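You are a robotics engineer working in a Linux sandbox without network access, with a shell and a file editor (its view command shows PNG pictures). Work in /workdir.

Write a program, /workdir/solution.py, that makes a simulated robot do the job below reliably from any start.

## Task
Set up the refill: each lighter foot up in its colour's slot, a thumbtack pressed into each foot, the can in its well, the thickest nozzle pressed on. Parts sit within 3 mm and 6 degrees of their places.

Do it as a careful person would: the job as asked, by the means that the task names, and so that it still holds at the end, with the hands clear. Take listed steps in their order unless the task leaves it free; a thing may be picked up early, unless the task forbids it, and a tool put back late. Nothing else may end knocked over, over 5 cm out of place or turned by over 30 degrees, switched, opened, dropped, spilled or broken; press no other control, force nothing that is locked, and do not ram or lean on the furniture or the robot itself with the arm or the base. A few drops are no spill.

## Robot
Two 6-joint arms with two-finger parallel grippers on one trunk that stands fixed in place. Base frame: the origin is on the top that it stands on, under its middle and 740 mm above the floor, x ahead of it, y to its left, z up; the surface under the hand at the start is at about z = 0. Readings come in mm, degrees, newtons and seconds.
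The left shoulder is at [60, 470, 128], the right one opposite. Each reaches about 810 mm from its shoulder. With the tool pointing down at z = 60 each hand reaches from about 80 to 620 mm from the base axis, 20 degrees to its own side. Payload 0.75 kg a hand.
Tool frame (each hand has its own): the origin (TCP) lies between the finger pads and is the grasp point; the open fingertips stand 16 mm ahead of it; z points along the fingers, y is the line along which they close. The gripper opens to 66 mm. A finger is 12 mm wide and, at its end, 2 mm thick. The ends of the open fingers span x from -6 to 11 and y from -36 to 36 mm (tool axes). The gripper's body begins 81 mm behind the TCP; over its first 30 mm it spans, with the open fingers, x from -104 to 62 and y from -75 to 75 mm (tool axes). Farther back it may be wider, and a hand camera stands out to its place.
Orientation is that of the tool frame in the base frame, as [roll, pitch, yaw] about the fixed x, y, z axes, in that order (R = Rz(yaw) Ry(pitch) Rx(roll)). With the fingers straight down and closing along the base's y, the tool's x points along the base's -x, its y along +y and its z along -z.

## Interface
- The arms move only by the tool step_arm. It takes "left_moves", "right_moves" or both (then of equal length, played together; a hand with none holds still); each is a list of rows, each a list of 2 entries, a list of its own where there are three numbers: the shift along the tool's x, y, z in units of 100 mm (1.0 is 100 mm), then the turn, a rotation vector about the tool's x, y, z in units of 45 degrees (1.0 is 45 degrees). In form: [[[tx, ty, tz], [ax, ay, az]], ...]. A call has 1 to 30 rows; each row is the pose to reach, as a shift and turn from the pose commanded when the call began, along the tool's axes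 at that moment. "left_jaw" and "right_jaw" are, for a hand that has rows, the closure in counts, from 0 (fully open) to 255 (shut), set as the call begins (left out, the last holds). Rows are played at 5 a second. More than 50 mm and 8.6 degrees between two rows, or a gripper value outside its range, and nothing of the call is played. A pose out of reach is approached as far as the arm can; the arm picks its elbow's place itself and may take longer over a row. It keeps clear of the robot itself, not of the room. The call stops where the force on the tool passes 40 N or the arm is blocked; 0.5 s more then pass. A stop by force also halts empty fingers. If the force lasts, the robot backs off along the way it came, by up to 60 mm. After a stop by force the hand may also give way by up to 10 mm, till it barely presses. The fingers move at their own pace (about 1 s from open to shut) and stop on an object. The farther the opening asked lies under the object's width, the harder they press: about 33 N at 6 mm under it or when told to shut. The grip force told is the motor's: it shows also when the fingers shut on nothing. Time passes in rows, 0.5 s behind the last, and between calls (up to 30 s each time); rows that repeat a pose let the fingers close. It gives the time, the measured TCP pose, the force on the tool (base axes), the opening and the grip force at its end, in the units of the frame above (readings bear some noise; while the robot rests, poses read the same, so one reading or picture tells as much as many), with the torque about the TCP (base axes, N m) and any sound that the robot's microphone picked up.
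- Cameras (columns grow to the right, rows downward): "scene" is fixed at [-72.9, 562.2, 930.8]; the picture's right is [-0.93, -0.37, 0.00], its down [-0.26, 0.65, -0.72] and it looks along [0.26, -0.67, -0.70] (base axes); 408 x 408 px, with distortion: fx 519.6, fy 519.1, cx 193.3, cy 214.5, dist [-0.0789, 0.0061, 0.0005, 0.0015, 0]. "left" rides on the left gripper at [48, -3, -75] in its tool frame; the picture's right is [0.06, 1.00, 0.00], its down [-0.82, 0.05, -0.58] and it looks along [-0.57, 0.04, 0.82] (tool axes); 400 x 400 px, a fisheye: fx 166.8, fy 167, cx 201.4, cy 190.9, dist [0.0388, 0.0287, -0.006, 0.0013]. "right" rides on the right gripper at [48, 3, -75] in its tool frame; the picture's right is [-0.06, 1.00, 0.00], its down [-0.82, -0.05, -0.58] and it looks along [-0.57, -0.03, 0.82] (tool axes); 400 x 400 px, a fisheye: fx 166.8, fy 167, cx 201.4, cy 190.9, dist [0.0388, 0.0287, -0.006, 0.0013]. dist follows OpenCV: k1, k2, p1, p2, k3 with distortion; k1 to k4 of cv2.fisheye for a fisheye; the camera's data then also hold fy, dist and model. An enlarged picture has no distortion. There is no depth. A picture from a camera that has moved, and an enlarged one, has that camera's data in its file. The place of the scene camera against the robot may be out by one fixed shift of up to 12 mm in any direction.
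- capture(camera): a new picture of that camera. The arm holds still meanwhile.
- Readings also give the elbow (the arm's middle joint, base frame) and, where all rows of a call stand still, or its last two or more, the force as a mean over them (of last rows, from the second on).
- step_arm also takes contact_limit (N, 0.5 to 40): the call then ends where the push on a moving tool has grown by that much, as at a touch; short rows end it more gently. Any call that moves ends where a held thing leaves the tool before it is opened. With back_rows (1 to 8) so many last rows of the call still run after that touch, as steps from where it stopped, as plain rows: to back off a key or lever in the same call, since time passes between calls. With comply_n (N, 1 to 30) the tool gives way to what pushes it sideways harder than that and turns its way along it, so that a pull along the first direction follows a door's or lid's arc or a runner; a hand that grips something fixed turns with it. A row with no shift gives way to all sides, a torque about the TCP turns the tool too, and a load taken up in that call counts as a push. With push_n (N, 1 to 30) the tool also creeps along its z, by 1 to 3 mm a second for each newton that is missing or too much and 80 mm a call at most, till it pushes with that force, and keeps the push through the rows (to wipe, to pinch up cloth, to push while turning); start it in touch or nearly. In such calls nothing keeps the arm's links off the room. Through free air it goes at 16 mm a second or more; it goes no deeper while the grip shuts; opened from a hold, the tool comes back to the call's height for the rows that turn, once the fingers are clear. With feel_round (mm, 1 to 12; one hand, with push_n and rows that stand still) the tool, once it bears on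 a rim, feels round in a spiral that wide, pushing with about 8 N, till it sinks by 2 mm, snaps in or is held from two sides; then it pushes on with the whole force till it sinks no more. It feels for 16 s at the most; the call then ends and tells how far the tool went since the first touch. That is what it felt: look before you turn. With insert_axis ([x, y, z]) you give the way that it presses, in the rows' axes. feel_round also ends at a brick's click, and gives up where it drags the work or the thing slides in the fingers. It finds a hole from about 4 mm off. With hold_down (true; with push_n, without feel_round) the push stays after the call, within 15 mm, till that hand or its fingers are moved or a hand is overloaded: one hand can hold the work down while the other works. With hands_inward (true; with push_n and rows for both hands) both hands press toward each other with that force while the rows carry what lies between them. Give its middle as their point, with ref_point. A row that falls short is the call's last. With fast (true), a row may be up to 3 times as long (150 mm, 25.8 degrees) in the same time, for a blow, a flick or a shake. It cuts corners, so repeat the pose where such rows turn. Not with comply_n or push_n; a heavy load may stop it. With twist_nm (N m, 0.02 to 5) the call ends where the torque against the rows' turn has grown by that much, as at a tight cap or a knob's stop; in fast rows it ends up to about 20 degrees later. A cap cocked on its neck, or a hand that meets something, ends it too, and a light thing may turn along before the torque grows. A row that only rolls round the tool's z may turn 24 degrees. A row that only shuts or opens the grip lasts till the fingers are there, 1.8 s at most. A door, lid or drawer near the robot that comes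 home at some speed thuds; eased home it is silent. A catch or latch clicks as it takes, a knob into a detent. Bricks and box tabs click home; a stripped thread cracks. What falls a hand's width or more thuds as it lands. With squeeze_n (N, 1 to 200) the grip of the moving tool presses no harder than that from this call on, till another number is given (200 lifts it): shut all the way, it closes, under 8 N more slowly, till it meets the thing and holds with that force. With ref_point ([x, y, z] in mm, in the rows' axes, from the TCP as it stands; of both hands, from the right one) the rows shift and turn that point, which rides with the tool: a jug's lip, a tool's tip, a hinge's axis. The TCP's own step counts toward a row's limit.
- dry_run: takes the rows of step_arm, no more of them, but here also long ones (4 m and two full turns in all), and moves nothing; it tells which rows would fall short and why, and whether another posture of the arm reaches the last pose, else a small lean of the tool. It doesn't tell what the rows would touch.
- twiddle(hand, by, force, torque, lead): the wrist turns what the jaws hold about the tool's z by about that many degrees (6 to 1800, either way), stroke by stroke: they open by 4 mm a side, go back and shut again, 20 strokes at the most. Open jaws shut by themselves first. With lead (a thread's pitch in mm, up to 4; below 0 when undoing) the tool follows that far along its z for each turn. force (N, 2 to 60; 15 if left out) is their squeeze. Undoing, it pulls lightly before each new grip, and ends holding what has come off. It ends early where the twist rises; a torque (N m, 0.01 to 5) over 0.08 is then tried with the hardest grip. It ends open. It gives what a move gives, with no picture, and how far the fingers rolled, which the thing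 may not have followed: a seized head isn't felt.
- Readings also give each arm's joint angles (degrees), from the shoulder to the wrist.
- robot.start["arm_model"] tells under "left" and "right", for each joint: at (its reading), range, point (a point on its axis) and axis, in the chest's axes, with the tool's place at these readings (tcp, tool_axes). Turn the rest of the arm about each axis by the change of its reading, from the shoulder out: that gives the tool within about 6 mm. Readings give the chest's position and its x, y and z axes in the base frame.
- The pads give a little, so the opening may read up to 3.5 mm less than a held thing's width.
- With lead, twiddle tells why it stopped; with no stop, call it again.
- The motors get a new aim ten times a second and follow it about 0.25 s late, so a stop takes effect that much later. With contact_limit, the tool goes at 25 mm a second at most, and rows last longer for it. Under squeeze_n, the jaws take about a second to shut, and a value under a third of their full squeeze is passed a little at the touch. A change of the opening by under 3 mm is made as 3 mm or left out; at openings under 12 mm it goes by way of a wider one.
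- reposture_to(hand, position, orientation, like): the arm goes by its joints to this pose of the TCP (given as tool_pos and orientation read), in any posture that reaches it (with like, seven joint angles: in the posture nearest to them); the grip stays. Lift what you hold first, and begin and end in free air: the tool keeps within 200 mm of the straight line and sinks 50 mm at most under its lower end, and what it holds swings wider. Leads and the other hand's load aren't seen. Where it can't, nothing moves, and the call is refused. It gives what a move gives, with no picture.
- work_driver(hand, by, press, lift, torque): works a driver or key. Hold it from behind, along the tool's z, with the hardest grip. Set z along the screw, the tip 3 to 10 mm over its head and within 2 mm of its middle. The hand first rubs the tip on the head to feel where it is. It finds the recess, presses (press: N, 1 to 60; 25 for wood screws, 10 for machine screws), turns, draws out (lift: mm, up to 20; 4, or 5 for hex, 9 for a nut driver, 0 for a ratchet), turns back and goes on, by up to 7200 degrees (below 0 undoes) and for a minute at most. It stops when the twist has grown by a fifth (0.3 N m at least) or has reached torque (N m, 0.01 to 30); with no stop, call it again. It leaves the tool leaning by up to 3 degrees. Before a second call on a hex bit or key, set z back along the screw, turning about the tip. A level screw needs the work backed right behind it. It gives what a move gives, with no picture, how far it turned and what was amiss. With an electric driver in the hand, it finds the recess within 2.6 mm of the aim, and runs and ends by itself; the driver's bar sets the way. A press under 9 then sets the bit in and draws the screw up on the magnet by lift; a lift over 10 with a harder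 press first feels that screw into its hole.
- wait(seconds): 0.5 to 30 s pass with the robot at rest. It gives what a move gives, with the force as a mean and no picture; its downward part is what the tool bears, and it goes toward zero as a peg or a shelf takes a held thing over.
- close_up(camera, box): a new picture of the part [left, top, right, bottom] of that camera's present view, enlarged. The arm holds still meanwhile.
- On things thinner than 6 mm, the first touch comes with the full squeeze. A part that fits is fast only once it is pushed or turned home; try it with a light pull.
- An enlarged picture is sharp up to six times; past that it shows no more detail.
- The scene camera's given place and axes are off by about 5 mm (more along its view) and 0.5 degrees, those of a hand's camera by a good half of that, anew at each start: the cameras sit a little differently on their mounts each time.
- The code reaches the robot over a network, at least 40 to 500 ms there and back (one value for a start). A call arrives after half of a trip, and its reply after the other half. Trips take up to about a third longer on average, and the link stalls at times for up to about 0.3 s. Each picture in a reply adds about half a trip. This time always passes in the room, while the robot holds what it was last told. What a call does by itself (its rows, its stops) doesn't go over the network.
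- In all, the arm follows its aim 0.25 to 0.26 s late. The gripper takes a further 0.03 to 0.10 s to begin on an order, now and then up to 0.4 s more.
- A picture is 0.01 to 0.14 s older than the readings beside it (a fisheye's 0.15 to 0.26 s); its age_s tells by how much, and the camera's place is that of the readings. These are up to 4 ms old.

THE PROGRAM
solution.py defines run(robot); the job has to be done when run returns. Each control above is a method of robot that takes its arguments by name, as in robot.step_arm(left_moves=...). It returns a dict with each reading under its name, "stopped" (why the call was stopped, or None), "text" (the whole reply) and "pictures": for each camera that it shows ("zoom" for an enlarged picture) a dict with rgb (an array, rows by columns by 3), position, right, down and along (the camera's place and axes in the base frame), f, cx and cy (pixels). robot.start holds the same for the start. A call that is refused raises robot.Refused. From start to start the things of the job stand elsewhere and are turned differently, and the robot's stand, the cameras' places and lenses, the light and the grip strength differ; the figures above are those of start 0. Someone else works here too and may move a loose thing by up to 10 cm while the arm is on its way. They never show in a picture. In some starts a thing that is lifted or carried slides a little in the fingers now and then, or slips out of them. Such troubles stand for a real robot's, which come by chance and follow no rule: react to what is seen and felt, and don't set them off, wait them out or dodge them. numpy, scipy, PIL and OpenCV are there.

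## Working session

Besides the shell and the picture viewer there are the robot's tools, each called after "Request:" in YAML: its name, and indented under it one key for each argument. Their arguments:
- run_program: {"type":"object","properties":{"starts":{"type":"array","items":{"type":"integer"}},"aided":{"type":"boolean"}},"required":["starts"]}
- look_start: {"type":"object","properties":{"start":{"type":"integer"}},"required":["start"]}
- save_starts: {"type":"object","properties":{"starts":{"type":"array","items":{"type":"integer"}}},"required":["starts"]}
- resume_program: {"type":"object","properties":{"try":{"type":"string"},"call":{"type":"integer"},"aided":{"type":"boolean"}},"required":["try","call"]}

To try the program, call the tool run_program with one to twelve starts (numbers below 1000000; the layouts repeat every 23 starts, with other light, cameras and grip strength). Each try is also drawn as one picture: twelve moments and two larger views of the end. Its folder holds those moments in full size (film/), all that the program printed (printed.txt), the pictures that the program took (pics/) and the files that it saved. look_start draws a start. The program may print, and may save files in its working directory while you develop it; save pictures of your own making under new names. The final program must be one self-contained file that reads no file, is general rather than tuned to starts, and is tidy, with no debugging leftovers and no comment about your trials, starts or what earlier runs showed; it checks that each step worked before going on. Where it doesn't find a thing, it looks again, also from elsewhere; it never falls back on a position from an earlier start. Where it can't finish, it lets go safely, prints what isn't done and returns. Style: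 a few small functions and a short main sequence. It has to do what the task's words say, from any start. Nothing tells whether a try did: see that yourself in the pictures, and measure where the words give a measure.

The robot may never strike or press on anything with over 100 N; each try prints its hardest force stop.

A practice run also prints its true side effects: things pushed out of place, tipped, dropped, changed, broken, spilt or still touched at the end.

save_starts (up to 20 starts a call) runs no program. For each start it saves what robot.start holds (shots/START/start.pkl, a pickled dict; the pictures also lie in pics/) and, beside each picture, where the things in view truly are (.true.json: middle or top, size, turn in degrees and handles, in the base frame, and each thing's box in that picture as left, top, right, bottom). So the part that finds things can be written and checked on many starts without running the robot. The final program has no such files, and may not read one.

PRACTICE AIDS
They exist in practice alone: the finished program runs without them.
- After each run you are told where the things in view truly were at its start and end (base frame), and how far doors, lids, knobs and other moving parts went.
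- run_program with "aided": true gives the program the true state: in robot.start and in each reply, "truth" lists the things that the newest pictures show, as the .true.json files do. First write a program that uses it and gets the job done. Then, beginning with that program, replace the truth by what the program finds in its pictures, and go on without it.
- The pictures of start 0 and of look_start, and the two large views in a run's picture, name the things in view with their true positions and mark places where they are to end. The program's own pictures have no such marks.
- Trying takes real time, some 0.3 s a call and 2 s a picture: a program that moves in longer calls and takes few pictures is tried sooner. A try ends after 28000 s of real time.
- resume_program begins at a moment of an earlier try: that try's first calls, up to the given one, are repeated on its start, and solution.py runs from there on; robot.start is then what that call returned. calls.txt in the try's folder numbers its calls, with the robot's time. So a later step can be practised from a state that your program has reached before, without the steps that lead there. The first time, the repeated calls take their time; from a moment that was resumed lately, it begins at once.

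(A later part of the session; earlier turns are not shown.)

```bash
cd /workdir && cat src/e_shape.py src/f_room.py src/g_find.py
```

```text
# ---------------------------------------------------------------- shapes, and fitting them to pictures
# A shape is a list of convex pieces. A part's z points up once it is in its place.

def turned(*pieces, flat=1.0):
    """A solid of revolution from pieces of (height, radius), flattened along x."""
    angles = np.linspace(0, 2 * np.pi, 32, endpoint=False)
    return [np.concatenate([np.c_[flat * r * np.cos(angles), r * np.sin(angles), np.full(32, z)] for z, r in piece])
            for piece in pieces]


def block(low, high):
    return np.array(list(itertools.product(*zip(low, high))), float)


LIGHTER = turned([(0, 12.0), (-1, 12.4), (-70, 12.4)], flat=0.555)
TACK = turned([(0, 4.45), (0.8, 4.45), (2.3, 3.6), (3.7, 2.3)], [(3.7, 2.3), (9.8, 2)],
              [(9.8, 2), (10.4, 3), (11.4, 3.65), (12.1, 3.65), (12.9, 3.2), (13.1, 1.5)])
PIN = turned([(0, 0.55), (-7.6, 0.55), (-9, 0.05)])
NOZZLE = turned([(0, 3.7), (0.6, 3.8), (3.2, 3.65), (4.6, 2.65)], [(4.6, 2.65), (10.8, 2.55), (13, 1.7)])
LABEL, CAN = turned([(2, 19.3), (114.7, 19.3)]), turned([(0, 19.4), (117.8, 19.4)])
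ON_TABLE = (10, 10, 0, 0, 0, 30)  # the spread of a thing that can only slide and turn on its support


def silhouette(view, shape, frame):
    """Pairs of points close together on the shape's outline, as far as the view shows it."""
    hulls = [piece[cv2.convexHull(view.pixels(carry(frame, piece)).astype(np.float32), returnPoints=False)[:, 0]] for piece in shape]
    pairs = np.concatenate([polygon_edges(hull, np.ptp(hull, axis=0).max() / 30) for hull in hulls])
    pairs = pairs[view.holds(carry(frame, pairs[:, 0]), 4)]
    inner = cv2.erode(view.painted([carry(frame, piece) for piece in shape]).astype(np.uint8), np.ones((5, 5))) > 0
    column, row = view.pixels(carry(frame, pairs[:, 0])).round().astype(int).T
    return pairs[~(inner | view.hidden())[row, column]]


def fit_masks(views, masks, shape, frame, spread):
    """Moves the shape onto the masks, by about the spread at most."""
    fields = [np.subtract(*(cv2.distanceTransform(side.astype(np.uint8), cv2.DIST_L2, 5).clip(0, 400) for side in (~mask, mask)))
              for mask in masks]
    values = np.zeros(6)

    def placed(v):
        return moved(frame, *np.split(v * spread, 2))
    for slack in (20, 8, 3, 1.5):
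        rims = [silhouette(view, shape, placed(values))[:, 0] for view in views]

        def misses(step):
            off = np.concatenate([map_coordinates(field, view.pixels(carry(placed(values + step), rim)).T[::-1], float, 1, "nearest")
                                  for view, field, rim in zip(views, fields, rims)])
            return np.r_[softened(off, slack), 8 * (values + step)]
        values = values + least_squares(misses, np.zeros(6), max_nfev=12, ftol=1e-3).x
    return placed(values)


def agreement(views, masks, shape, frame):
    """How well the shape in this frame agrees with the masks (0 to 1)."""
    shared, joint, pieces = 0, 1, [carry(frame, piece) for piece in shape]
    for view, mask in zip(views, masks):
        inside, near, shown = view.painted(pieces), view.painted(pieces, 12), ~view.hidden()
        shared += np.sum(inside & mask & shown)
        joint += np.sum((inside | mask & near) & shown)
    return shared / joint


def fit_silhouette(views, shape, frame, spread, reaches):
    """Moves the shape's outline onto the edges in the views. Gives its pose and the share of it that is on an edge."""
    return fit_edges(views, lambda view, at: silhouette(view, shape, at), lambda v: moved(frame, v[:3], v[3:]), spread, reaches)[::2]


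def find_pin(front, side, frame):
    """Slides a thumbtack along the front view's ray till its pin lies on a thin streak in the side view."""
    ray = frame[:3, 3] - front.camera[:3, 3]
    shifts = np.arange(-6, 6, 0.15)[:, None] * ray / length(ray)
    pins = carry(frame, np.linspace(-7.5, -3, 14)[:, None] * UP) + shifts[:, None]
    left, middle, right = (side.sample(side.pixels(pins + across * side.camera[:3, 0])) for across in (-1, 0, 1))
    streak = np.percentile(np.sqrt(((middle - left) * (middle - right)).sum(-1).clip(0)), 35, axis=1)
    return moved(frame, shifts[np.argmax(gaussian_filter1d(streak, 2))]) if streak.max() > 10 else frame


def mask_of(view, colour):
    """Where the view shows the colour, without specks and without the holes that highlights and labels leave."""
    if colour == "black":
        value = cv2.GaussianBlur((view.rgb / view.grey).max(2), (0, 0), 0.8)
        around = cv2.morphologyEx(value, cv2.MORPH_CLOSE, np.ones((max(21, int(10 / view.scale) | 1),) * 2))
        mask = value < np.clip(0.45 * around, 0.24, 0.45)
    else:
        mask = coloured(view, colour)
    mask = cv2.morphologyEx((mask & ~view.hidden()).astype(np.uint8), cv2.MORPH_OPEN, np.ones((3, 3)))
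    if colour == "blue" and mask.any():
        cv2.fillConvexPoly(mask, cv2.convexHull(cv2.findNonZero(mask)), 1)
    return binary_fill_holes(mask)


def lying(place, heading, dip=0):
    """A part on its side, with its lower end toward the heading and raised by dip."""
    return pose(place, heading * UP) @ pose(turn=-(90 + dip) * Y) @ pose(turn=180 * UP)


def can_edges(view, frame):
    """The rims and the stem of the can's top, as far as they face this view."""
    front = bearing(carry(inverse(frame), view.camera[:3, 3]))
    rims = []
    for radius, z, span in ((19.6, 117.8, 90), (17.5, 117.8, 90), (19.6, 114.7, 55), (13.55, 127.3, 175),
                            (10.9, 127.3, 175), (13.55, 125, 55), (4.85, 127.3, 100), (1.4, 139.4, 160)):
        angles = np.radians(front + np.linspace(-span, span, 8 + int(radius * span / 90)))[:, None] + [0, 0.01]
        rims.append(np.stack([radius * np.cos(angles), radius * np.sin(angles), np.full(angles.shape, z)], -1))
    sides = [carry(pose(turn=front * UP), polygon_edges([(0, y, 129), (0, y, 138)], 1.2, False)) for y in (1.4, -1.4)]
    return np.concatenate(rims + sides)


def fit_can(views, frame, reach, spread):
    """Searches within the reach of the frame for the can's top. Gives its pose and how well it is seen (0 to 1)."""
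    shifts = np.array([(x, y, 0) for x, y in itertools.product(np.linspace(-reach, reach, min(61, 2 * int(reach) + 1)), repeat=2)])
    strength = 0
    for view in views:
        ends = view.pixels(carry(frame, can_edges(view, frame)) + shifts[:, None, None])
        across = (ends[..., 1, :] - ends[..., 0, :])[..., ::-1] * [1, -1]
        across *= 2 / length(across)[..., None]
        steps = length(view.sample(ends[..., 0, :] + across) - view.sample(ends[..., 0, :] - across))
        strength = strength + np.minimum(steps, 40).mean(1)
    top = moved(frame, shifts[np.argmax(strength)]) @ pose(127 * UP)
    frame, _, share = fit_edges(views, can_edges, lambda v: moved(top, v[:3], v[3:]) @ pose(-127 * UP), spread, (5, 3, 2, 2))
    return frame, share


# ---------------------------------------------------------------- room to move

class Box:
    """An obstacle: a box in a frame, with rounded edges."""

    def __init__(self, low, high, frame=np.eye(4), rounding=0):
        self.corners, self.rounding = carry(frame, block(low, high)), rounding
        self.into = inverse(frame @ pose(np.add(low, high) / 2))
        self.half = np.subtract(high, low) / 2 - rounding

    def distance(self, points):
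        beyond = np.abs(carry(self.into, points)) - self.half
        return length(np.maximum(beyond, 0)) + np.minimum(beyond.max(-1), 0) - self.rounding


TABLE = Box((-900, -900, -99), (900, 900, -5))
RACK = [Box((-36, -115, -20), (36, 115, RACK_TOP)), Box((-125, -125, -20), (-95, 125, 14)),
        Box((-10, -134, -20), (10, 134, 2))]  # the block, the strip for the nozzles, the brackets
OTHER_NOZZLES = Box((-115, -110, 0), (-105, -20, 28))
NEXT_BENCH = [Box((-250, 395, -20), (400, 900, 175)), Box((140, 270, -20), (400, 900, 270))]
ANYWHERE = Box((-330, -400, -20), (140, 330, 145))  # where the can may stand while it hasn't been found
OPEN_AIR = {"right": (-90, -60, 220), "left": (-90, 260, 220)}
GRIPPER_BODY = [block((-40, -76, -105), (30, 76, -75)), block((30, -22, -97), (62, 22, -73)),
                block((-104, -25, -120), (-40, 25, -88)), block((-118, -25, -140), (-40, 25, -120)),
                block((-38, -38, -240), (38, 38, -105))]


def post(frame, radius, height):
    """An eight-sided post."""
    return [Box((-radius, -0.42 * radius, -20), (radius, 0.42 * radius, height), frame @ pose(turn=turn * UP))
            for turn in (0, 45, 90, 135)]


def fingers(opening):
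    """The two fingers in the tool frame."""
    finger = np.array([(x, y, z) for z, xs, ys in ((16.7, (-1.2, 8.9), (0, 1.4)), (-25, (-21, 20), (3.8, 23)),
                                                   (-50, (-28, 28), (6, 28))) for x in xs for y in ys])
    return [(finger + opening / 2 * Y) * [1, side, 1] for side in (1, -1)]


def skin(pieces, shares=(0, 0.05, 0.12, 0.22, 0.35, 0.5, 0.67, 0.84, 1)):
    """Points along the lines between each piece's corners."""
    lines = np.array([pair for piece in pieces for pair in itertools.combinations(piece, 2)])
    return np.concatenate([lines[:, 0] + share * (lines[:, 1] - lines[:, 0]) for share in shares])


def gripper(opening):
    tips = [finger[first:first + 8] for finger in fingers(opening) for first in (0, 4)]
    return np.unique(skin(tips + GRIPPER_BODY).round(1), axis=0)


def room(tool, points, obstacles):
    """The room that points of the tool frame have, less a margin that grows with the distance from the fingertips."""
    margins = 0.08 * length(points - [4, 0, 12])
    points = carry(tool, points)
    return min((box.distance(points) - margins).min() for box in obstacles)


def in_sight(eye, point, obstacles):
    return min(box.distance(np.linspace(eye, point, 60)[:-2]).min() for box in obstacles) > 0


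def best_floor(hand, goal, obstacles, points):
    """The lowest height at which the hand can cross to the goal with ease, and the room that it then has."""
    rooms = {}
    for floor in range(70, 340, 30):
        path = hand.route(goal, floor)
        rooms[floor] = min(room(tool, points, obstacles) for tool in path[::2] + path[-1:])
        if rooms[floor] > 15:
            break
    return max(rooms.items(), key=lambda item: item[1])


def travel(hand, goal, obstacles, points):
    """Goes up, across and down to the goal. Where there is no room to turn on the way, it turns in the open."""
    stops = [goal]
    if best_floor(hand, goal, obstacles, points)[1] < min(8, room(goal, points, obstacles) - 1):
        stops = [moved(tool, OPEN_AIR[hand.side] - tool[:3, 3]) for tool in (hand.where(), goal)] + stops
    for stop in stops:
        floor, spare = best_floor(hand, stop, obstacles, points)
        if spare < -3:
            raise Trouble(f"the {hand.side} hand has no free way to {stop[:3, 3].round()}")
        if hand.where()[2, 3] < floor:
            hand.move(raised(hand.where(), floor))
        hand.follow(hand.route(stop, floor))
    hand.move(goal)


def viewpoint(hand, point, distance, obstacles, slant):
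    """A free pose from which the hand's camera sees the point, about so many degrees from straight above."""
    here, points = hand.where(), gripper(66)
    goals = [hand.facing(point, distance, tool_pose(point, heading, lean, roll)) for heading in range(0, 360, 30)
             for lean in (0, 12, 25, 40) for roll in (0, 90, 180, 270) if lean or not roll]

    def cost(goal):
        return abs(np.degrees(np.arccos(-goal[2, :3] @ SIGHT)) - slant) + 0.1 * length(gap(here, goal)[3:])
    for goal in sorted(goals, key=cost):
        if (in_sight(carry(goal, hand.mount[:3, 3]), point, obstacles) and room(goal, points, obstacles) > 15
                and hand.reaches(goal)):
            return goal
    return None


# ---------------------------------------------------------------- the parts, and finding them in a picture

class Kind(NamedTuple):
    name: str
    shape: list  # its coloured part
    outline: list  # what gives it sharp edges
    ends: tuple  # lowest and highest z of all of it
    half: tuple  # half its size along x and y
    rest: tuple  # lying: the height of its origin, and how far its lower end is raised (degrees)
    metal: tuple  # the z range of its metal end
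    leans: tuple  # how far the tool leans to pick it up standing, the best first
    grip: float  # the z at which it is gripped
    widths: tuple  # what the opening reads when it is held
    entry: float  # how deep it goes into its place
    leeway: float  # how exactly it has to be aimed
    near: float  # the distance for a close look


LIGHTERS = Kind("lighter", LIGHTER, LIGHTER, (-81, 0), (6.9, 12.4), (6.9, 0), (-80, -72), (), -16, (20, 27), 30, 0.9, 190)
TACKS = Kind("thumbtack", TACK, TACK + PIN, (-9, 13.1), (4.5, 4.5), (4.45, 4), (), (), 7.5, (2.5, 9.5), 9, 0.6, 150)
NOZZLES = Kind("nozzle", NOZZLE, NOZZLE, (0, 13), (3.8, 3.8), (3.8, 11), (), (0, 15, 30, 42), 11, (2, 8), 6, 0.4, 150)
CANS = Kind("can", LABEL, CAN, (0, 140), (19.6, 19.6), (19.6, 0), (116, 127), (0, 20), 101, (34, 41), 30, 0.8, 260)


class Part:
    """A part that belongs at a place in the frame of its base: another part, or else the rack."""

    def __init__(self, kind, colour, place, base=None):
        self.kind, self.colour, self.place, self.base = kind, colour, place, base
        self.frame, self.hints, self.seated, self.done = None, [], False, False

    @property
    def name(self):
        return f"{self.colour} {self.kind.name}" + (f" on the {self.base.name}" if self.base else "")

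    def goal(self):
        return pose(carry(self.base.frame, self.place) if self.base else self.place)

    def middle(self, frame=None):
        return carry(self.frame if frame is None else frame, np.mean(self.kind.ends) * UP)

    def box(self, frame=None, grow=0):
        half, (low, high) = np.add(self.kind.half, grow), self.kind.ends
        return Box((*-half, low - grow), (*half, high + grow), self.frame if frame is None else frame, 0.5 * half[0])


def standing(frame):
    return frame[2, 2] > 0.7


def in_well(point):
    return length(point[:2] - WELL) < 23


def level_under(view, pixel):
    """The height of the surface that the view shows at the pixel."""
    if in_well(view.on_level(pixel, RACK_TOP)):
        return RACK_FLOOR
    for box in RACK:
        top = box.corners[:, 2].max()
        if box.distance(view.on_level(pixel, top + 4) - 5 * UP) < 0:
            return top
    return 0


def metal_end(view, kind, frame):
    """How busy the picture is where the part's metal end would be."""
    grid = np.array([(kind.half[0] * np.sign(frame[2, 0]) / 2, y, z)
                     for y in np.linspace(-0.8, 0.8, 12) * kind.half[1] for z in np.linspace(*kind.metal, 6)])
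    return length(np.diff(view.sample(view.pixels(carry(frame, grid))).reshape(12, 6, 3), axis=0)).mean()


def fit_patch(view, mask, kind, frame, spread=ON_TABLE):
    frame = fit_masks([view], [mask], kind.shape, frame, spread)
    return frame, agreement([view], [mask], kind.shape, frame)


def fit_outline(view, mask, kind, pixels):
    """The pose in which a part of that kind best explains a patch of the mask, with its score."""
    level, (height, dip) = level_under(view, pixels.mean(0)), kind.rest
    outline = view.on_level(pixels, level + height)
    centre, along = outline.mean(0), np.linalg.svd(outline - outline.mean(0), full_matrices=False)[2][0]
    middle = np.mean([extreme(np.vstack(kind.shape)[:, 2]) for extreme in (min, max)])
    guesses = [lying(centre, bearing(way), dip) @ pose(-middle * UP) for way in (along, -along)]
    fits = [fit_patch(view, mask, kind, moved(guess, (level + height - guess[2, 3]) * UP)) for guess in guesses]
    fits = [max(fits, key=lambda fit: metal_end(view, kind, fit[0]) if kind.metal else fit[1])]
    if kind.leans:
        guess = pose(view.on_level(pixels.mean(0), level + middle) - middle * UP)
        fits.append(fit_patch(view, mask, kind, guess, (middle, middle, 0, 0, 0, 0)))
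    return max(fits, key=lambda fit: fit[1])


def spot(view, part):
    """Poses, each with its score, in which the view may show the part."""
    kind, mask = part.kind, mask_of(view, part.colour)
    if kind is CANS:
        return [fit_outline(view, mask, kind, np.argwhere(mask)[:, ::-1])] if mask.sum() > 200 else []
    area = np.ptp(np.vstack(kind.shape)[:, 2]) * 2 * kind.half[1]
    return [fit_outline(view, mask, kind, view.pixels(outline)) for outline in blobs(view, mask, kind.half[0], 0.15 * area, 2.5 * area)]


def leaflet_box(frame, half_width):
    """The leaflet, which leans back from its lower edge at the frame."""
    return Box((0, -half_width, 0), (120, half_width, 300), frame @ pose(turn=27 * Y))


def find_leaflet(views):
    """The leaflet's lower edge is the long straight step from the table up to its brighter paper."""
    xs, ys = np.arange(45, 260, 2.0), np.arange(-420, 360, 10.0)
    points = np.stack(np.meshgrid(xs, ys, [0], indexing="ij"), -1)[:, :, 0]
    total, count = np.zeros((2, *points.shape[:2]))
    for view in views:
        hidden = cv2.remap(view.painted(view.covers, 10).astype(np.uint8), view.pixels(points).astype(np.float32), None, 0)
        seen = view.holds(points, 6) & (hidden == 0)
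        far, near = (view.sample(view.pixels(points + 3 * side * X)).mean(-1) + 1 for side in (1, -1))
        total += seen * np.clip(np.log(far / near), -0.3, 0.3)
        count += seen
    steps, edges = total / np.maximum(count, 1), []
    for x, turn in itertools.product(xs, range(-25, 26)):
        line = x - ys * np.tan(np.radians(turn))
        sums = np.convolve(map_coordinates(steps, [(line - xs[0]) / 2, range(len(ys))], order=1), np.ones(42), "same")
        edges.append((sums.max(), line[sums.argmax()], ys[sums.argmax()] - 5, turn))
    strength, x, y, turn = max(edges)
    return leaflet_box(pose((x - 2, y, 0), turn * UP), 222) if strength > 4 else None


def find_clutter(views, known):
    """Boxes round the wooden things that don't belong to the job."""
    boxes = []
    for view in views:
        for outline in blobs(view, mask_of(view, "wood") & ~view.painted([box.corners for box in known], 6), 12, 2100, 20000):
            middle, size, turn = cv2.minAreaRect(outline[:, :2].astype(np.float32))
            half = np.divide(size, 2)
            boxes.append(Box((*-half, -20), (*half, 38), pose((*middle, 0), turn * UP)))
    return boxes
```

```bash
cd /workdir && cat src/h_bench.py src/i_grasp.py
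```

```text
# ---------------------------------------------------------------- the bench, and what lies where on it

STATIONS = [(x, y, 45) for row, y in enumerate((-250, -90, 70, 230)) for x in (55, -95, -245)[::(-1) ** row]]
SURVEYS = [((0, 0, 0), 0), ((-50, 60, 0), 15), ((40, -60, 0), 30)]  # shift of the stations, slant of the looks
SLOTS = Box((-10, -30, 0), (22, 110, 60))


class Bench:
    """The two hands, the parts of the job and all else that is in their way."""

    def __init__(self, robot):
        self.right, self.left = Hand(robot, "right"), Hand(robot, "left")
        self.lighters = [Part(LIGHTERS, colour, (SLOT_X, y, RACK_FLOOR + 81)) for colour, y in zip(COLOURS, SLOT_YS)]
        self.tacks = [Part(TACKS, "green", (0, 0, 0), lighter) for lighter in self.lighters]
        self.can = Part(CANS, "blue", (*WELL, RACK_FLOOR))
        self.nozzle = Part(NOZZLES, "black", (0, 0, 134), self.can)
        self.parts = [*self.lighters, *self.tacks, self.can, self.nozzle]
        self.furniture, self.leaflet = [OTHER_NOZZLES, *NEXT_BENCH], None
        self.missed = []  # tool poses in which a grasp has failed

    def obstacles(self, *but):
        return [TABLE, *RACK, *self.furniture, self.leaflet or leaflet_box(pose(60 * X), 260),
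                *(part.box() for part in self.parts if part.frame is not None and part not in but)]

    def go(self, hand, goal):
        """Brings the hand, and the part that it may hold, to the goal."""
        part, points = hand.part, gripper(hand.read("width"))
        if part:
            points = np.r_[points, skin([part.box(hand.held).corners])]
        travel(hand, goal, self.obstacles(part) + [ANYWHERE] * (self.can.frame is None), points)
        hand.resting = False

    def rest(self, hand):
        if not hand.resting:
            self.go(hand, hand.base @ hand.home)
            hand.resting = True

    def use(self, hand):
        """Takes the other hand out of this one's way."""
        self.rest(self.left if hand is self.right else self.right)

    def look(self, point, distance, radius, slant=0):
        """A picture of the point by the handier hand; None if neither gets there."""
        for hand in (self.right, self.left)[::1 if point[1] < 170 else -1]:
            goal = viewpoint(hand, point, distance, self.obstacles(), slant)
            if goal is not None:
                self.use(hand)
                hand.jaws(66)
                self.go(hand, goal)
                hand.wait(1)
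                return hand.look(point, radius)
        return None

    def sightings(self, part, views):
        """Where the views may show the part, each pose with its score, the likeliest first."""
        others = [other for other in self.parts if other.frame is not None and other is not part]
        for view in views:
            view.covers += [self.leaflet.corners] + [other.box(grow=3).corners for other in others if other.seated]
        taken = [*self.furniture[1:], *(other.box(grow=4 if other.kind is not part.kind else 0) for other in others)]
        taken += [SLOTS] * (part.kind is NOZZLES)
        fits = [fit for view in views for fit in spot(view, part)
                if all(box.distance(part.middle(fit[0])) > 0 for box in taken)]
        return sorted(fits, key=lambda fit: -fit[1])


def survey(bench, shift, slant):
    """Looks over the whole bench and notes for each loose part where it may be."""
    loose = [part for part in (bench.can, *bench.lighters, *bench.tacks, bench.nozzle) if not part.seated]
    for part in loose:
        part.frame = None
    views = [view for view in (bench.look(np.add(station, shift), 270, 130, slant) for station in STATIONS) if view]
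    if bench.leaflet is None:
        bench.leaflet = find_leaflet(views) or leaflet_box(pose(120 * X), 260)
        bench.furniture += find_clutter(views, (bench.leaflet, *RACK))
        for lighter, colour in zip(bench.lighters, slot_colours(views)):
            lighter.colour = colour
    for part in loose:
        part.hints = []
        for frame, score in bench.sightings(part, views):
            if (score > 0.4 or part.kind is CANS) and all(length(part.middle(frame) - part.middle(h)) > 15 for h in part.hints):
                part.hints.append(frame)
        if part.kind is CANS:
            confirm(bench, part)
        elif part.hints:
            part.frame = part.hints[0]


def refit(views, part, frame, spread):
    """The part's pose near the frame, and how well it is seen."""
    kind = part.kind
    if kind is CANS and standing(frame):
        frame, share = (fit_can(views, frame, 2 * spread[0], np.minimum(spread, 3)) if views[0].scale < 0.35
                        else fit_silhouette(views, CAN, frame, spread, (10, 6, 4, 3, 2)))
        return frame, share + 0.25
    masks = [mask_of(view, part.colour) for view in views]
    if kind is TACKS and len(views) == 2 and not part.seated:
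        frame = find_pin(*views, fit_masks(views[:1], masks[:1], TACK, frame, np.divide(spread, 2)))
    else:
        frame = fit_masks(views, masks, kind.shape, frame, spread)
    if len(views) == 2:
        frame = fit_silhouette(views, kind.outline, frame, spread, (6, 4, 3, 2))[0]
    return frame, agreement(views, masks, kind.shape, frame)


def confirm(bench, part):
    """Takes close looks at the places where the part may be, till one of them shows it."""
    kind = part.kind
    while part.hints:
        hint = part.hints.pop(0)
        part.frame = None
        view = bench.look(part.middle(hint), kind.near + 20, 30 + np.ptp(kind.ends) / 2, 35 if kind is CANS else 0)
        frame, score = (bench.sightings(part, [view]) + [(None, 0)])[0] if view else (None, 0)
        if kind is CANS and score > 0.3 and standing(frame):
            view = bench.look(carry(frame, 122 * UP), 190, 45, 25)
            frame, score = refit([view], part, frame, ON_TABLE) if view else (None, 0)
        if score > 0.68:
            part.frame, part.hints = frame, [frame]
            return True
    part.frame = None
    return False


def find(bench, part):
    for shift, slant in SURVEYS:
        if confirm(bench, part):
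            return
        survey(bench, shift, slant)
    if not confirm(bench, part):
        raise Lost(f"the {part.name} is nowhere to be seen")


# ---------------------------------------------------------------- picking up and putting down

PAD = np.array([(x, 0, 16.7 - back) for back in np.arange(0, 40, 0.5)
                for x in np.linspace(-1.2 - 0.475 * back, 8.9 + 0.266 * back, 15)])
SPARE_SPOTS = np.array([(x, y, 0) for x in range(-260, 70, 20) for y in range(-280, 260, 20)], float)
WORK_ZONE = Box((-160, -140, -20), (300, 300, 300))  # what the hands need round the rack


class Grasp(NamedTuple):
    hand: Hand
    held: np.ndarray  # the part in the tool frame
    opening: float


def pinch(point, depth, heading=0, lean=0, roll=0):
    """The tool pose with the point amid the pads and their lowest corner by the depth under it."""
    pad = carry(tool_pose(point, heading, lean, roll), PAD)
    middle = pad[np.abs(pad[:, 2] - pad[:, 2].min() - depth) < 0.6].mean(0)
    return tool_pose(2 * point - middle, heading, lean, roll)


def grasps(part, frame, hands):
    """Ways to take the part, the handiest first."""
    kind, point = part.kind, carry(frame, part.kind.grip * UP)
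    if standing(frame):
        ways = [(pinch(point, 4.5, heading, lean), 2 * kind.half[1])
                for lean in kind.leans for heading in sorted(range(-180, 180, 20), key=abs)]
    else:
        level, down, middle = frame[2, 3] - kind.rest[0], bearing(-frame[:3, 2]), part.middle(frame)
        leans = [(lean, roll) for roll in (180, 0) for lean in (40, 30, 20, 10, 0)]
        ways = [(pinch(point, point[2] - level, down + turn, *lean), 2 * kind.half[1]) for turn in (0, 180) for lean in leans]
        ways += [(pinch(middle, middle[2] - level, down + turn, *lean), np.ptp(kind.ends)) for turn in (90, 270) for lean in leans]
    return [Grasp(hand, inverse(tool) @ frame, min(width + slack, 66))
            for slack in (15, 7) for hand in hands for tool, width in ways if width < 50]


def look_point(part, frame):
    return carry(frame, 122 * UP) if part.kind is CANS and standing(frame) else carry(frame, np.vstack(part.kind.shape).mean(0))


def hover_pose(part, frame, grasp):
    """From here, turned as for the grasp, the hand takes its last look."""
    return grasp.hand.facing(look_point(part, frame), min(part.kind.near, 190), frame @ inverse(grasp.held))


def workable(part, frame, grasp, obstacles, least=1):
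    """Whether the hand can look at the part in this frame and come down on it with that much room."""
    hand, points = grasp.hand, gripper(grasp.opening)
    tool, hover = frame @ inverse(grasp.held), hover_pose(part, frame, grasp)
    return (all(room(stop, points, obstacles) > least for stop in (tool, moved(tool, 20 * UP), moved(tool, 45 * UP), hover))
            and in_sight(carry(hover, hand.mount[:3, 3]), look_point(part, frame), obstacles)
            and hand.reaches(tool) and hand.reaches(hover))


def admitted(bench, frame, grasp):
    """Whether the grasp hasn't failed here before, and the robot itself has nothing against it."""
    tool = frame @ inverse(grasp.held)
    return all(length(gap(tool, missed)) > 5 for missed in bench.missed) and grasp.hand.admits(moved(tool, -6 * UP))


def seating(bench, part, held):
    """The part's goal, turned about its axis so that the right hand can bring it there; None if it can't."""
    goals = [part.goal() @ pose(turn=turn * UP) for turn in range(0, 360, 180 if part.kind is LIGHTERS else 15)]
    tools = [goal @ inverse(held) for goal in goals]
    if tools[0][2, 0] > 0.1 or abs(tools[0][2, 1]) > 0.3:
        return None
    for tool in sorted(tools, key=lambda tool: abs(bearing(tool[:3, 2] - tool[:3, 0])))[:7]:
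        if room(tool, gripper(2 * part.kind.half[1] + 15), bench.obstacles(part, part.base)) > 1 and bench.right.reaches(tool):
            return tool @ held
    return None


def final_grasp(bench, part):
    """A grasp in which the right hand can take the part straight to its place."""
    obstacles = bench.obstacles(part)
    return next((grasp for grasp in grasps(part, part.frame, [bench.right]) if workable(part, part.frame, grasp, obstacles)
                 and seating(bench, part, grasp.held) is not None and admitted(bench, part.frame, grasp)), None)


def any_grasp(bench, part, obstacles, least):
    """The steepest grasp by either hand that has that much room."""
    ways = grasps(part, part.frame, (bench.right, bench.left))
    ways.sort(key=lambda grasp: round((part.frame @ inverse(grasp.held))[2, 2], 1))
    return next((grasp for grasp in ways if workable(part, part.frame, grasp, obstacles, least) and admitted(bench, part.frame, grasp)), None)


def spare_place(bench, part, grasp):
    """A free place to which the hand can take the part, and from which the right hand can take it on."""
    frame, obstacles = part.frame, bench.obstacles(part)
    free = np.min([box.distance(SPARE_SPOTS + 5 * UP) for box in obstacles[1:]], 0)
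    if part.kind is CANS and standing(frame):
        costs = -np.minimum(free, 3 * WORK_ZONE.distance(SPARE_SPOTS))
    else:
        away = length(SPARE_SPOTS - part.middle())
        costs = np.maximum(away, 200 - 2 * away) - 20 * np.minimum(free - np.ptp(part.kind.ends) / 2 - 30, 0)
    for middle, heading in itertools.product(SPARE_SPOTS[np.argsort(costs)[:250]], (45, 0, 90, -45)):
        place = moved(frame, np.zeros(3), (heading - 45 if standing(frame) else heading - bearing(-frame[:3, 2])) * UP)
        place[:3, 3] += (middle - part.middle(place)) * [1, 1, 0]
        place[2, 3] = 0 if standing(frame) else part.kind.rest[0]
        both = [grasp, grasps(part, place, [bench.right])[0]]
        if all(workable(part, place, g, obstacles) for g in both) and all(admitted(bench, place, g) for g in both):
            return place
    raise Trouble(f"there is no free place for the {part.name}")


def holding(hand, part):
    low, high = part.kind.widths
    return low < hand.read("width") < max(high, min(np.ptp(part.kind.ends), 25)) + 1


def last_look(bench, part, grasp):
    """Hovers over the part and finds it once more."""
    hand, kind, frame = grasp.hand, part.kind, part.frame
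    hand.jaws(66)
    bench.go(hand, hover_pose(part, frame, grasp))
    hand.wait(1)
    upright_can = kind is CANS and standing(frame)
    view = hand.look(look_point(part, frame), 45 if upright_can else 12 + np.ptp(kind.ends) / 2)
    found, score = refit([view], part, frame, ON_TABLE)
    rival = 0 if upright_can else max([0] + [fit[1] for fit in bench.sightings(part, [view])])
    if score < max(0.65, rival - 0.04) or length(gap(frame, found)) > 15 or not workable(part, found, grasp, bench.obstacles(part), -5):
        raise Trouble(f"the {part.name} isn't as it was")
    part.frame, part.hints = found, [found]


def pick(bench, part, grasp):
    hand = grasp.hand
    bench.use(hand)
    bench.missed.append(part.frame @ inverse(grasp.held))
    last_look(bench, part, grasp)
    tool = part.frame @ inverse(grasp.held)
    hand.jaws(grasp.opening)
    hand.move(moved(tool, 45 * UP))
    hand.move(moved(tool, 15 * UP), 0.6)
    hand.close_in(moved(tool, 4 * UP), 0.8 if grasp.opening < 30 else 1.5)
    hand.move(moved(hand.where(), (tool[2, 3] - 1 - hand.where()[2, 3]) * UP), 0.3)
    hand.jaws(0)
    hand.part, hand.grasp = part, grasp
    hand.held = moved(grasp.held, (inverse(hand.where()) @ part.frame - grasp.held)[:3, 3] * [1, 0, 1])
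    hand.move(moved(hand.where(), 45 * UP), 0.6)
    if not holding(hand, part):
        raise Trouble(f"the {part.name} isn't in the hand")
    bench.missed.pop()


def release(hand, width):
    """Opens the fingers a little and draws them back."""
    hand.jaws(width + 16)
    hand.part = None
    tool = hand.where()
    hand.move(moved(tool, 20 * (UP - tool[:3, 2])), 0.6)


def put_down(bench, hand):
    part, grasp = hand.part, hand.grasp
    bench.use(hand)
    place = spare_place(bench, part, grasp)
    tool = place @ inverse(grasp.held)
    bench.go(hand, moved(tool, 30 * UP))
    hand.move(moved(tool, 10 * UP), 0.6)
    hand.push(tool, 3)
    part.frame, part.hints = place, [place]
    release(hand, grasp.opening - 16)


def fetch(bench, part):
    """Takes the part into the right hand. Where it lies awkwardly, it or its neighbour is laid elsewhere first."""
    for _ in range(4):
        find(bench, part)
        bench.use(bench.right)
        obstacles = bench.obstacles(part)
        grasp = final_grasp(bench, part)
        if grasp:
            return pick(bench, part, grasp)
        grasp = any_grasp(bench, part, obstacles, 1)
        neighbour = None if grasp else next((other for other in bench.parts if other.frame is not None and not other.seated
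                                             and other is not part and any_grasp(bench, part, bench.obstacles(part, other), 1)), None)
        if neighbour:
            clear_away(bench, neighbour)
        else:
            clear_away(bench, part, False)
    raise Trouble(f"the {part.name} can't be gripped")


def clear_away(bench, part, look=True):
    if look:
        find(bench, part)
    bench.rest(bench.left)
    bench.rest(bench.right)
    grasp = next(filter(None, (any_grasp(bench, part, bench.obstacles(part), least) for least in (6, 1, -1, -3))), None)
    if grasp is None:
        raise Trouble(f"the {part.name} can't be gripped")
    pick(bench, part, grasp)
    put_down(bench, grasp.hand)
```

```bash
cd /workdir && cat src/j_seat.py src/k_main.py ex/util.py ex/full.py lg.sh sh.py; ls runs | tail -20
```

```text
# ---------------------------------------------------------------- putting a part into its place

IN_HAND, IN_RACK, ON_BASE = (3, 1.5, 3, 3, 12, 0), (2, 2, 2, 0.3, 0.3, 3), (2, 2, 3, 4, 4, 0)  # spreads of a pose


def watch(bench, part):
    """Brings the left camera to where it sees the part's place from the side."""
    hand, point = bench.left, carry(part.goal(), max(0, part.kind.ends[1] - 40) * UP)
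    goals = [hand.facing(point, distance, tool_pose(point, -90, 53)) for distance in range(220, 400, 30)]
    bench.go(hand, next((goal for goal in goals if hand.reaches(goal)), goals[-1]))
    hand.wait(1)
    bench.right.wait(0.5)


def measure(bench, part, frame, spread):
    """The part's pose near the frame as both hands' cameras see it; None if they don't."""
    height, radius = {"lighter": (-30, 55), "can": (122, 30) if part.seated else (70, 85)}.get(part.kind.name, (5, 18))
    views = [hand.look(carry(frame, height * UP), radius) for hand in (bench.right, bench.left)]
    views[1].covers += views[0].covers + [other.box(grow=1).corners for other in bench.parts
                                          if other.seated and other.frame[1, 3] > frame[1, 3] + 20]
    for view in views if part.kind is LIGHTERS else ():
        y = part.place[1]
        view.covers.append(np.array(rectangle(PATCH_X, y, RACK_TOP, 20, 30)))
        if part.seated and view.camera[2, 2] > -0.9:
            view.covers.append(block((SLOT_X - 8, y - 14, 10), (SLOT_X + 8, y + 14, RACK_TOP + 2)))
    frame, score = refit(views, part, frame, spread)
    return frame if score > 0.55 else None


def aim(bench, part, goal):
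    """Brings the held part just over its goal, by the cameras. Gives the goal as they see it."""
    hand, kind = bench.right, part.kind
    bench.go(hand, moved(goal, (kind.entry + 14) * UP) @ inverse(hand.held))
    watch(bench, part)
    if part.base:
        frame = measure(bench, part.base, part.base.frame, IN_RACK)
        if frame is None:
            raise Trouble(f"the {part.base.name} isn't in its place")
        goal = moved(goal, (carry(frame, part.place) - goal[:3, 3]) * [1, 1, 0])
    over, end = moved(goal, (kind.entry + 3) * UP), kind.ends[0] * UP
    for _ in range(4):
        frame = measure(bench, part, hand.where() @ hand.held, IN_HAND)
        if frame is None or not holding(hand, part):
            raise Trouble(f"the {part.name} doesn't sit well in the hand")
        hand.held = inverse(hand.where()) @ frame
        if length((carry(frame, end) - carry(over, end)) * [1, 1, 0.3]) < 1.3 * kind.leeway and frame[2, 2] > 0.997:
            break
        hand.close_in(over @ inverse(hand.held), kind.leeway, carry(hand.held, end), 8)
    return goal


def insert(bench, part):
    """Lowers the held part into its place. Where it stops short, it is lifted and aimed anew."""
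    hand, kind = bench.right, part.kind
    for _ in range(8):
        goal = seating(bench, part, hand.held)
        if goal is None:
            break
        tool = aim(bench, part, goal) @ inverse(hand.held)
        left = hand.push(tool, 6)
        if part.base is None and left > 6:
            left = hand.feel_in(tool, 9)
        elif kind is TACKS and left < kind.entry - 2:
            left = hand.push(tool, 10)
        if left < 0.6 * kind.entry and holding(hand, part):
            part.frame, part.seated = moved(goal, left * UP), True
            return release(hand, 2 * kind.half[1])
        hand.move(moved(hand.where(), 15 * UP), 0.5)
    raise Trouble(f"the {part.name} doesn't go in")


def inspect(bench, part):
    """Looks at the seated part with both cameras. Tells whether it sits where it should."""
    hand, lighter = bench.right, part.kind is LIGHTERS
    top = part.frame[:3, 3] if lighter else look_point(part, part.frame)
    hand.jaws(66)
    for heading, lean in ((0, -11.5 if lighter else 30), (20, 10), (-20, 20)):
        bench.go(hand, hand.facing(top, 160, tool_pose(top, heading, lean)))
        watch(bench, part)
        frame = measure(bench, part, part.frame, ON_BASE if part.base else IN_RACK)
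        if frame is not None:
            part.frame = frame
            return length(frame[:3, 3] - part.goal()[:3, 3]) < 2.5 and frame[2, 2] > np.cos(np.radians(5))
    part.seated, part.frame = False, None
    raise Trouble(f"the {part.name} isn't in its place")


def settle(bench, part):
    """Grips the seated part from straight above, which squares it, and pushes it home."""
    hand, kind, goal = bench.right, part.kind, part.goal()
    height = -4 if kind is LIGHTERS else kind.grip
    point = carry(part.frame, height * UP)
    point[:2] = (point[:2] + goal[:2, 3]) / 2
    tool = pinch(point, 4.5, 90 if kind is LIGHTERS else 0)
    bench.rest(bench.left)
    hand.jaws(2 * kind.half[0] + 16)
    bench.go(hand, moved(tool, 45 * UP))
    hand.move(moved(tool, 15 * UP), 0.6)
    hand.close_in(tool, 0.7)
    hand.jaws(0)
    hand.push(moved(tool, (goal[2, 3] - part.frame[2, 3]) * UP), 32 if part.base else 4)
    release(hand, 2 * kind.half[0])


def finish(bench, part):
    """Sees to it that the seated part is square and home. A thumbtack and the nozzle are heard to snap home."""
    inspect(bench, part)
    for attempt in range(3):
        settle(bench, part)
        part.done = inspect(bench, part) and (part.base is None or "snap" in bench.right.sounds or attempt == 2)
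        if part.done:
            return
    raise Trouble(f"the {part.name} doesn't sit right")


# ---------------------------------------------------------------- the job

def prepare(bench):
    """Calibrates both arms on the rack and looks over the bench."""
    for hand in (bench.right, bench.left):
        hand.base = bench.right.base if hand is bench.left else pose((-330, 170, 0))
        learn_arm(hand)
        hand.follow(hand.route(hand.base @ hand.home, TRAVEL_Z))


def let_go(bench):
    """Lays down what a hand still holds. A part that it has lost over its place may have gone in."""
    for hand in (bench.right, bench.left):
        hand.wait(0.5)
        part = hand.part
        if part and holding(hand, part):
            put_down(bench, hand)
        elif part:
            hand.part = None
            if length((hand.where() @ hand.held)[:2, 3] - part.goal()[:2, 3]) < 5:
                part.frame, part.seated = part.goal(), True


def install(bench, part):
    can = bench.can
    for _ in range(6):
        try:
            let_go(bench)
            if not can.seated and part is not can and (can.frame is None or WORK_ZONE.distance(can.middle()) < 0):
                clear_away(bench, can)
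            if not part.seated:
                fetch(bench, part)
                bench.right.sounds = []
                insert(bench, part)
            return finish(bench, part)
        except Trouble as trouble:
            print(f"At the {part.name}: {trouble}.")
            if isinstance(trouble, Lost):
                return


def recheck(bench, part):
    try:
        part.done = part.done and inspect(bench, part)
    except Trouble:
        part.done = False


def withdraw(bench):
    for step in (let_go, lambda b: b.rest(b.left), lambda b: b.rest(b.right)):
        try:
            step(bench)
        except Trouble as trouble:
            print(f"At the end: {trouble}.")


def job(bench):
    base = bench.right.base
    bench.furniture += post(base @ pose((60, -470, 0)), 103, 22) + post(base @ pose((60, -470, 0)), 75, 200) + post(base, 58, 900)
    survey(bench, *SURVEYS[0])
    work(bench)


def work(bench):
    for _ in range(2):
        for part in bench.parts:
            if not part.done and (part.base is None or part.base.done):
                install(bench, part)
        withdraw(bench)
        for part in bench.parts:
            recheck(bench, part)
        if all(part.done for part in bench.parts):
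            break
    withdraw(bench)
    print("Not done:", [part.name for part in bench.parts if not part.done])


# ---- dev harness
import pickle,time,sys,os,traceback
np.set_printoptions(precision=1,suppress=True,linewidth=200)
LOG=open('log.txt','w');SHOTS=[];B=[None];DEPTH=[0];VIEWS=[]
def save(name,im): cv2.imwrite(name+'.png',np.ascontiguousarray(im[:,:,::-1]))
def dump(name,obj): pickle.dump(obj,open(name+'.pkl','wb'))
def now(): return max(h.reply['time_s'] for h in (B[0].right,B[0].left))
NCALL=[0]
def log(*a): print('%4.0f #%d'%(now(),NCALL[0]),' '*DEPTH[0],*a,file=LOG,flush=True)
_print=print
def print(*a,**k):
    if k: _print(*a,**k)
    else: log('PRINT',*a)
def fr(F): return 'None' if F is None else '%s %s'%(F[:3,3],'tilt%s yaw%.0f'%(np.degrees(np.arcsin(F[:2,2].clip(-1,1))),bearing(F[:3,0])) if standing(F) else 'down%.0f'%bearing(-F[:3,2]))
def tl(T): return '%s head%.0f lean%.0f roll%s'%(T[:3,3].round(),bearing(T[:3,2]-1e-3*T[:3,0]),np.degrees(np.arccos(-T[2,2])),'0' if T[2,0]<0 else '180')
def txt(x):
    if isinstance(x,Part): return x.name.replace('green thumbtack on the','tack').replace(' on the blue can','')
    if isinstance(x,Hand): return x.side
    if isinstance(x,Grasp): return '<%s open%.0f>'%(x.hand.side,x.opening)
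    if isinstance(x,np.ndarray): return fr(x) if x.shape==(4,4) else str(x)
    if isinstance(x,tuple): return ' '.join(map(txt,x))
    if isinstance(x,float): return '%.2f'%x
    if isinstance(x,np.bool_): return str(x)
    return str(x) if isinstance(x,(int,str,bool)) or x is None else ''
def trace(name,after=None):
    f=globals()[name]
    def g(*a,**k):
        log(name,*[t for t in map(txt,a) if t]);DEPTH[0]+=1;t=time.process_time()
        try:
            r=f(*a,**k)
            if r is not None or after: log('=',txt(r),after(r,*a) if after else '')
            return r
        except Trouble as e:
            if not hasattr(e,'seen'): e.seen=1;log('!!',e)
            raise
        finally: DEPTH[0]-=1
    globals()[name]=g
def note(tag,v,pts=()):
    im=np.clip(v.rgb*(170./np.mean(v.grey)),0,255).astype(np.uint8).copy()
    cv2.drawContours(im,cv2.findContours(v.hidden().astype(np.uint8),0,1)[0],-1,(0,120,255),1)
    for p in (v.pixels(pts) if len(pts) else ()): cv2.circle(im,tuple((p.clip(-999,999)*16).astype(int)),14,(255,0,255),-1,16,4)
    if v.camera[2,1]>0: im=im[::-1,::-1].copy()
    cv2.putText(im,'%d %s'%(len(SHOTS),tag),(4,22),0,.75,(0,0,0),5);cv2.putText(im,'%d %s'%(len(SHOTS),tag),(4,22),0,.75,(255,255,0),2)
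    SHOTS.append(im)
_refit=refit
def refit(views,part,frame,spread):
    F,sc=_refit(views,part,frame,spread)
    log('refit@%d'%len(SHOTS),part.kind.name[:7],fr(F),'%.2f'%sc,'moved',gap(frame,F))
    VIEWS.append((len(SHOTS),[dict(v.__dict__) for v in views],part.kind.name,part.colour,frame,spread,F,sc))
    for v in views:
        pts=can_edges(v,F)[:,0] if part.kind is CANS and standing(frame) and views[0].scale<.35 else silhouette(v,part.kind.outline,F)[:,0]
        note('%s %.2f'%(part.kind.name[:7],sc),v,carry(F,pts))
    return F,sc
_sight=Bench.sightings
def sightings(self,part,views):
    R=_sight(self,part,views)
    if len(views)==1:
        v=views[0];log('spot@%d'%len(SHOTS),[fr(F)+' %.2f'%s for F,s in R[:3]]);VIEWS.append((len(SHOTS),[dict(v.__dict__)],part.kind.name,part.colour))
        note('spot %.2f'%(R[0][1] if R else 0),v,carry(R[0][0],silhouette(v,part.kind.shape,R[0][0])[:,0]) if R else ())
    elif part.kind is NOZZLES:
        VIEWS.append((-len(SHOTS)-1,[dict(v.__dict__) for v in views],'survey'))
    return R
Bench.sightings=sightings
_adm=Hand.admits
def admits(self,goal):
    r=_adm(self,goal);NCALL[0]+=1
    if not r and NCALL[0]<1500: log('refused',self.side,tl(goal))
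    return r
Hand.admits=admits
_call=Hand.call
def call(self,control,**k):
    r=_call(self,control,**k);NCALL[0]+=1
    if r.get('stopped') or r.get('heard'): log('**',self.side,(r.get('stopped') or '').replace('the commanded pose is now the measured one',''),r.get('heard'),self.where()[:3,3],self.read('contact_force'))
    return r
Hand.call=call
_look=Hand.look
def look(self,*a): NCALL[0]+=1;return _look(self,*a)
Hand.look=look
_ci=Hand.close_in
def close_in(self,goal,tolerance,tip=(0,0,0),tries=6):
    n=NCALL[0];_ci(self,goal,tolerance,tip,tries);log('close_in',NCALL[0]-n,carry(goal,tip)-carry(self.where(),tip),gap(self.where(),goal)[3:])
Hand.close_in=close_in
_push=Hand.push
def push(hand,tool,force):
    o=[];p=hand.play
    def play(*a,**k):
        r=p(*a,**k);g=gap(tool,hand.where());o.append('%.1f:%.0f'%(g[2],hand.read('contact_force')[2])+('(%.1f,%.1f)'%tuple(g[:2]) if len(o)<3 else ''));return r
    hand.play=play
    try: r=_push(hand,tool,force)
    finally: del hand.play
    log('push',' '.join(o),'lat',gap(tool,hand.where())[:2],'F',hand.read('contact_force'),'w',hand.read('width'));return r
Hand.push=push
_feel=Hand.feel_in
def feel_in(hand,tool,force):
    r=_feel(hand,tool,force);log('feel',gap(tool,hand.where()),hand.read('contact_force'));return r
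Hand.feel_in=feel_in
for n in 'install','clear_away','insert','settle','inspect','spare_place','withdraw': trace(n)
trace('survey',lambda r,b,*a:'\n'+'\n'.join('       %s: %s'%(p.name,' | '.join(fr(h) for h in p.hints[:3])) for p in b.parts if not p.seated))
trace('pick',lambda r,b,p,g:'%s w%.1f'%(tl(p.frame@inverse(g.held)),g.hand.read('width')))
def dbench(robot):
    b=B[0]=Bench(robot);key='_'.join(str(x) for x in robot.start['pictures']['right']['position'])
    fs=[f'/workdir/cache/{h.side}_{key}.pkl' for h in (b.right,b.left)]
    if all(map(os.path.exists,fs)):
        for h,f in zip((b.right,b.left),fs): h.faults,h.base=pickle.load(open(f,'rb'));h.grey=table_grey(View(robot.start['pictures'][h.side],np.eye(4)))
    else:
        prepare(b)
        for h,f in zip((b.right,b.left),fs): pickle.dump((h.faults,h.base),open(f,'wb'))
    return b
def wrap(f):
    def run(robot):
        t=time.time()
        try: f(robot)
        except Exception: traceback.print_exc(file=LOG);_print(traceback.format_exc()[-300:])
        finally:
            log('end real %.0f cpu %.0f'%(time.time()-t,time.process_time()));LOG.flush();dump('shots',[cv2.imencode('.jpg',s,[1,92])[1] for s in SHOTS]);dump('views',VIEWS)
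    return run
def cached(robot,start):
    b=B[0]=Bench.__new__(Bench);S=pickle.load(open(f'/workdir/shots/{start}/start.pkl','rb'))
    class R: start=S
    b.__init__(R);key='_'.join(str(x) for x in S['pictures']['right']['position'])
    for h in (b.right,b.left):
        h.faults,h.base=pickle.load(open(f'/workdir/cache/{h.side}_{key}.pkl','rb'));h.grey=table_grey(View(S['pictures'][h.side],np.eye(4)));h.robot=robot;h.wait(.5)
    return b
# snapshots for resume_program: state at the start of each install
import copyreg
def state(b):
    P=b.parts;ix=lambda p:None if p is None else P.index(p)
    return dict(parts=[(p.frame,list(p.hints),p.seated,p.done) for p in P],boxes=[dict(x.__dict__) for x in b.furniture+[b.leaflet]],
      hands=[{k:v for k,v in h.__dict__.items() if k not in('robot','reply','part','grasp','fisheye')}|{'fisheye':{k:v for k,v in h.fisheye.items() if k!='rgb'}} for h in(b.right,b.left)])
STATES={}
_install=install
def install(b,part):
    STATES[NCALL[0]]=(b.parts.index(part),state(b));dump('states',STATES);return _install(b,part)
def restore(robot,run,call):
    i,S=pickle.load(open(f'/workdir/runs/{run}/states.pkl','rb'))[call]
    class R: start=pickle.load(open('/workdir/shots/0/start.pkl','rb'))
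    b=B[0]=Bench(R);NCALL[0]=call
    for p,d in zip(b.parts,S['parts']): p.frame,p.hints,p.seated,p.done=d
    for p,c in zip(b.lighters,COLOURS[::-1]): p.colour=c
    X_=[]
    for d in S['boxes']: x=Box.__new__(Box);x.__dict__.update(d);X_.append(x)
    b.furniture,b.leaflet=X_[:-1],X_[-1]
    for h,d in zip((b.right,b.left),S['hands']): h.__dict__.update(d);h.robot=robot;h.sounds=[]
    for h in (b.right,b.left): h.wait(.5)
    return b,i
@wrap
def run(robot): job(dbench(robot))
#!/bin/bash
# lg.sh start [from-regex] : compact log of the newest run of that start
f=$(ls -d /workdir/runs/*_start$1 | tail -1)/log.txt
sed -n "/${2:-survey}/,\$p" $f | sed 's/  */ /g; s/\[ /[/g; s/-0\. /0 /g; s/-0\.\]/0]/g; s/\. / /g; s/\.\]/]/g' | cut -c1-230
# sh.py rundir a-b c d ... -> tmp/a.png
import sys,glob,os
from off import *
def rundir(s): return sorted(glob.glob(f'runs/*_start{s}'))[-1] if '/' not in s else s
if __name__=='__main__':
    S=pickle.load(open(rundir(sys.argv[1])+'/shots.pkl','rb'));I=[]
    for a in sys.argv[2:]:
        p=a.split('-');I+=range(int(p[0]),int(p[-1])+1)
    ims=[cv2.imdecode(S[i],1) for i in I if i<len(S)];n=len(ims)
    cols=4 if n<=12 else 6 if n<=24 else 8
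    save('tmp/a.png',tile(ims,min(cols,n),{4:360,6:250,8:190}[cols]))
025_start16
025_start17
025_start18
025_start19
026_start1
027_start1
028_start1
028_start7
029_start7
030_start1
030_start7
031_start7
032_start7
033_start1
033_start7
034_start7
035_start0
035_start2
035_start4
035_start5
```

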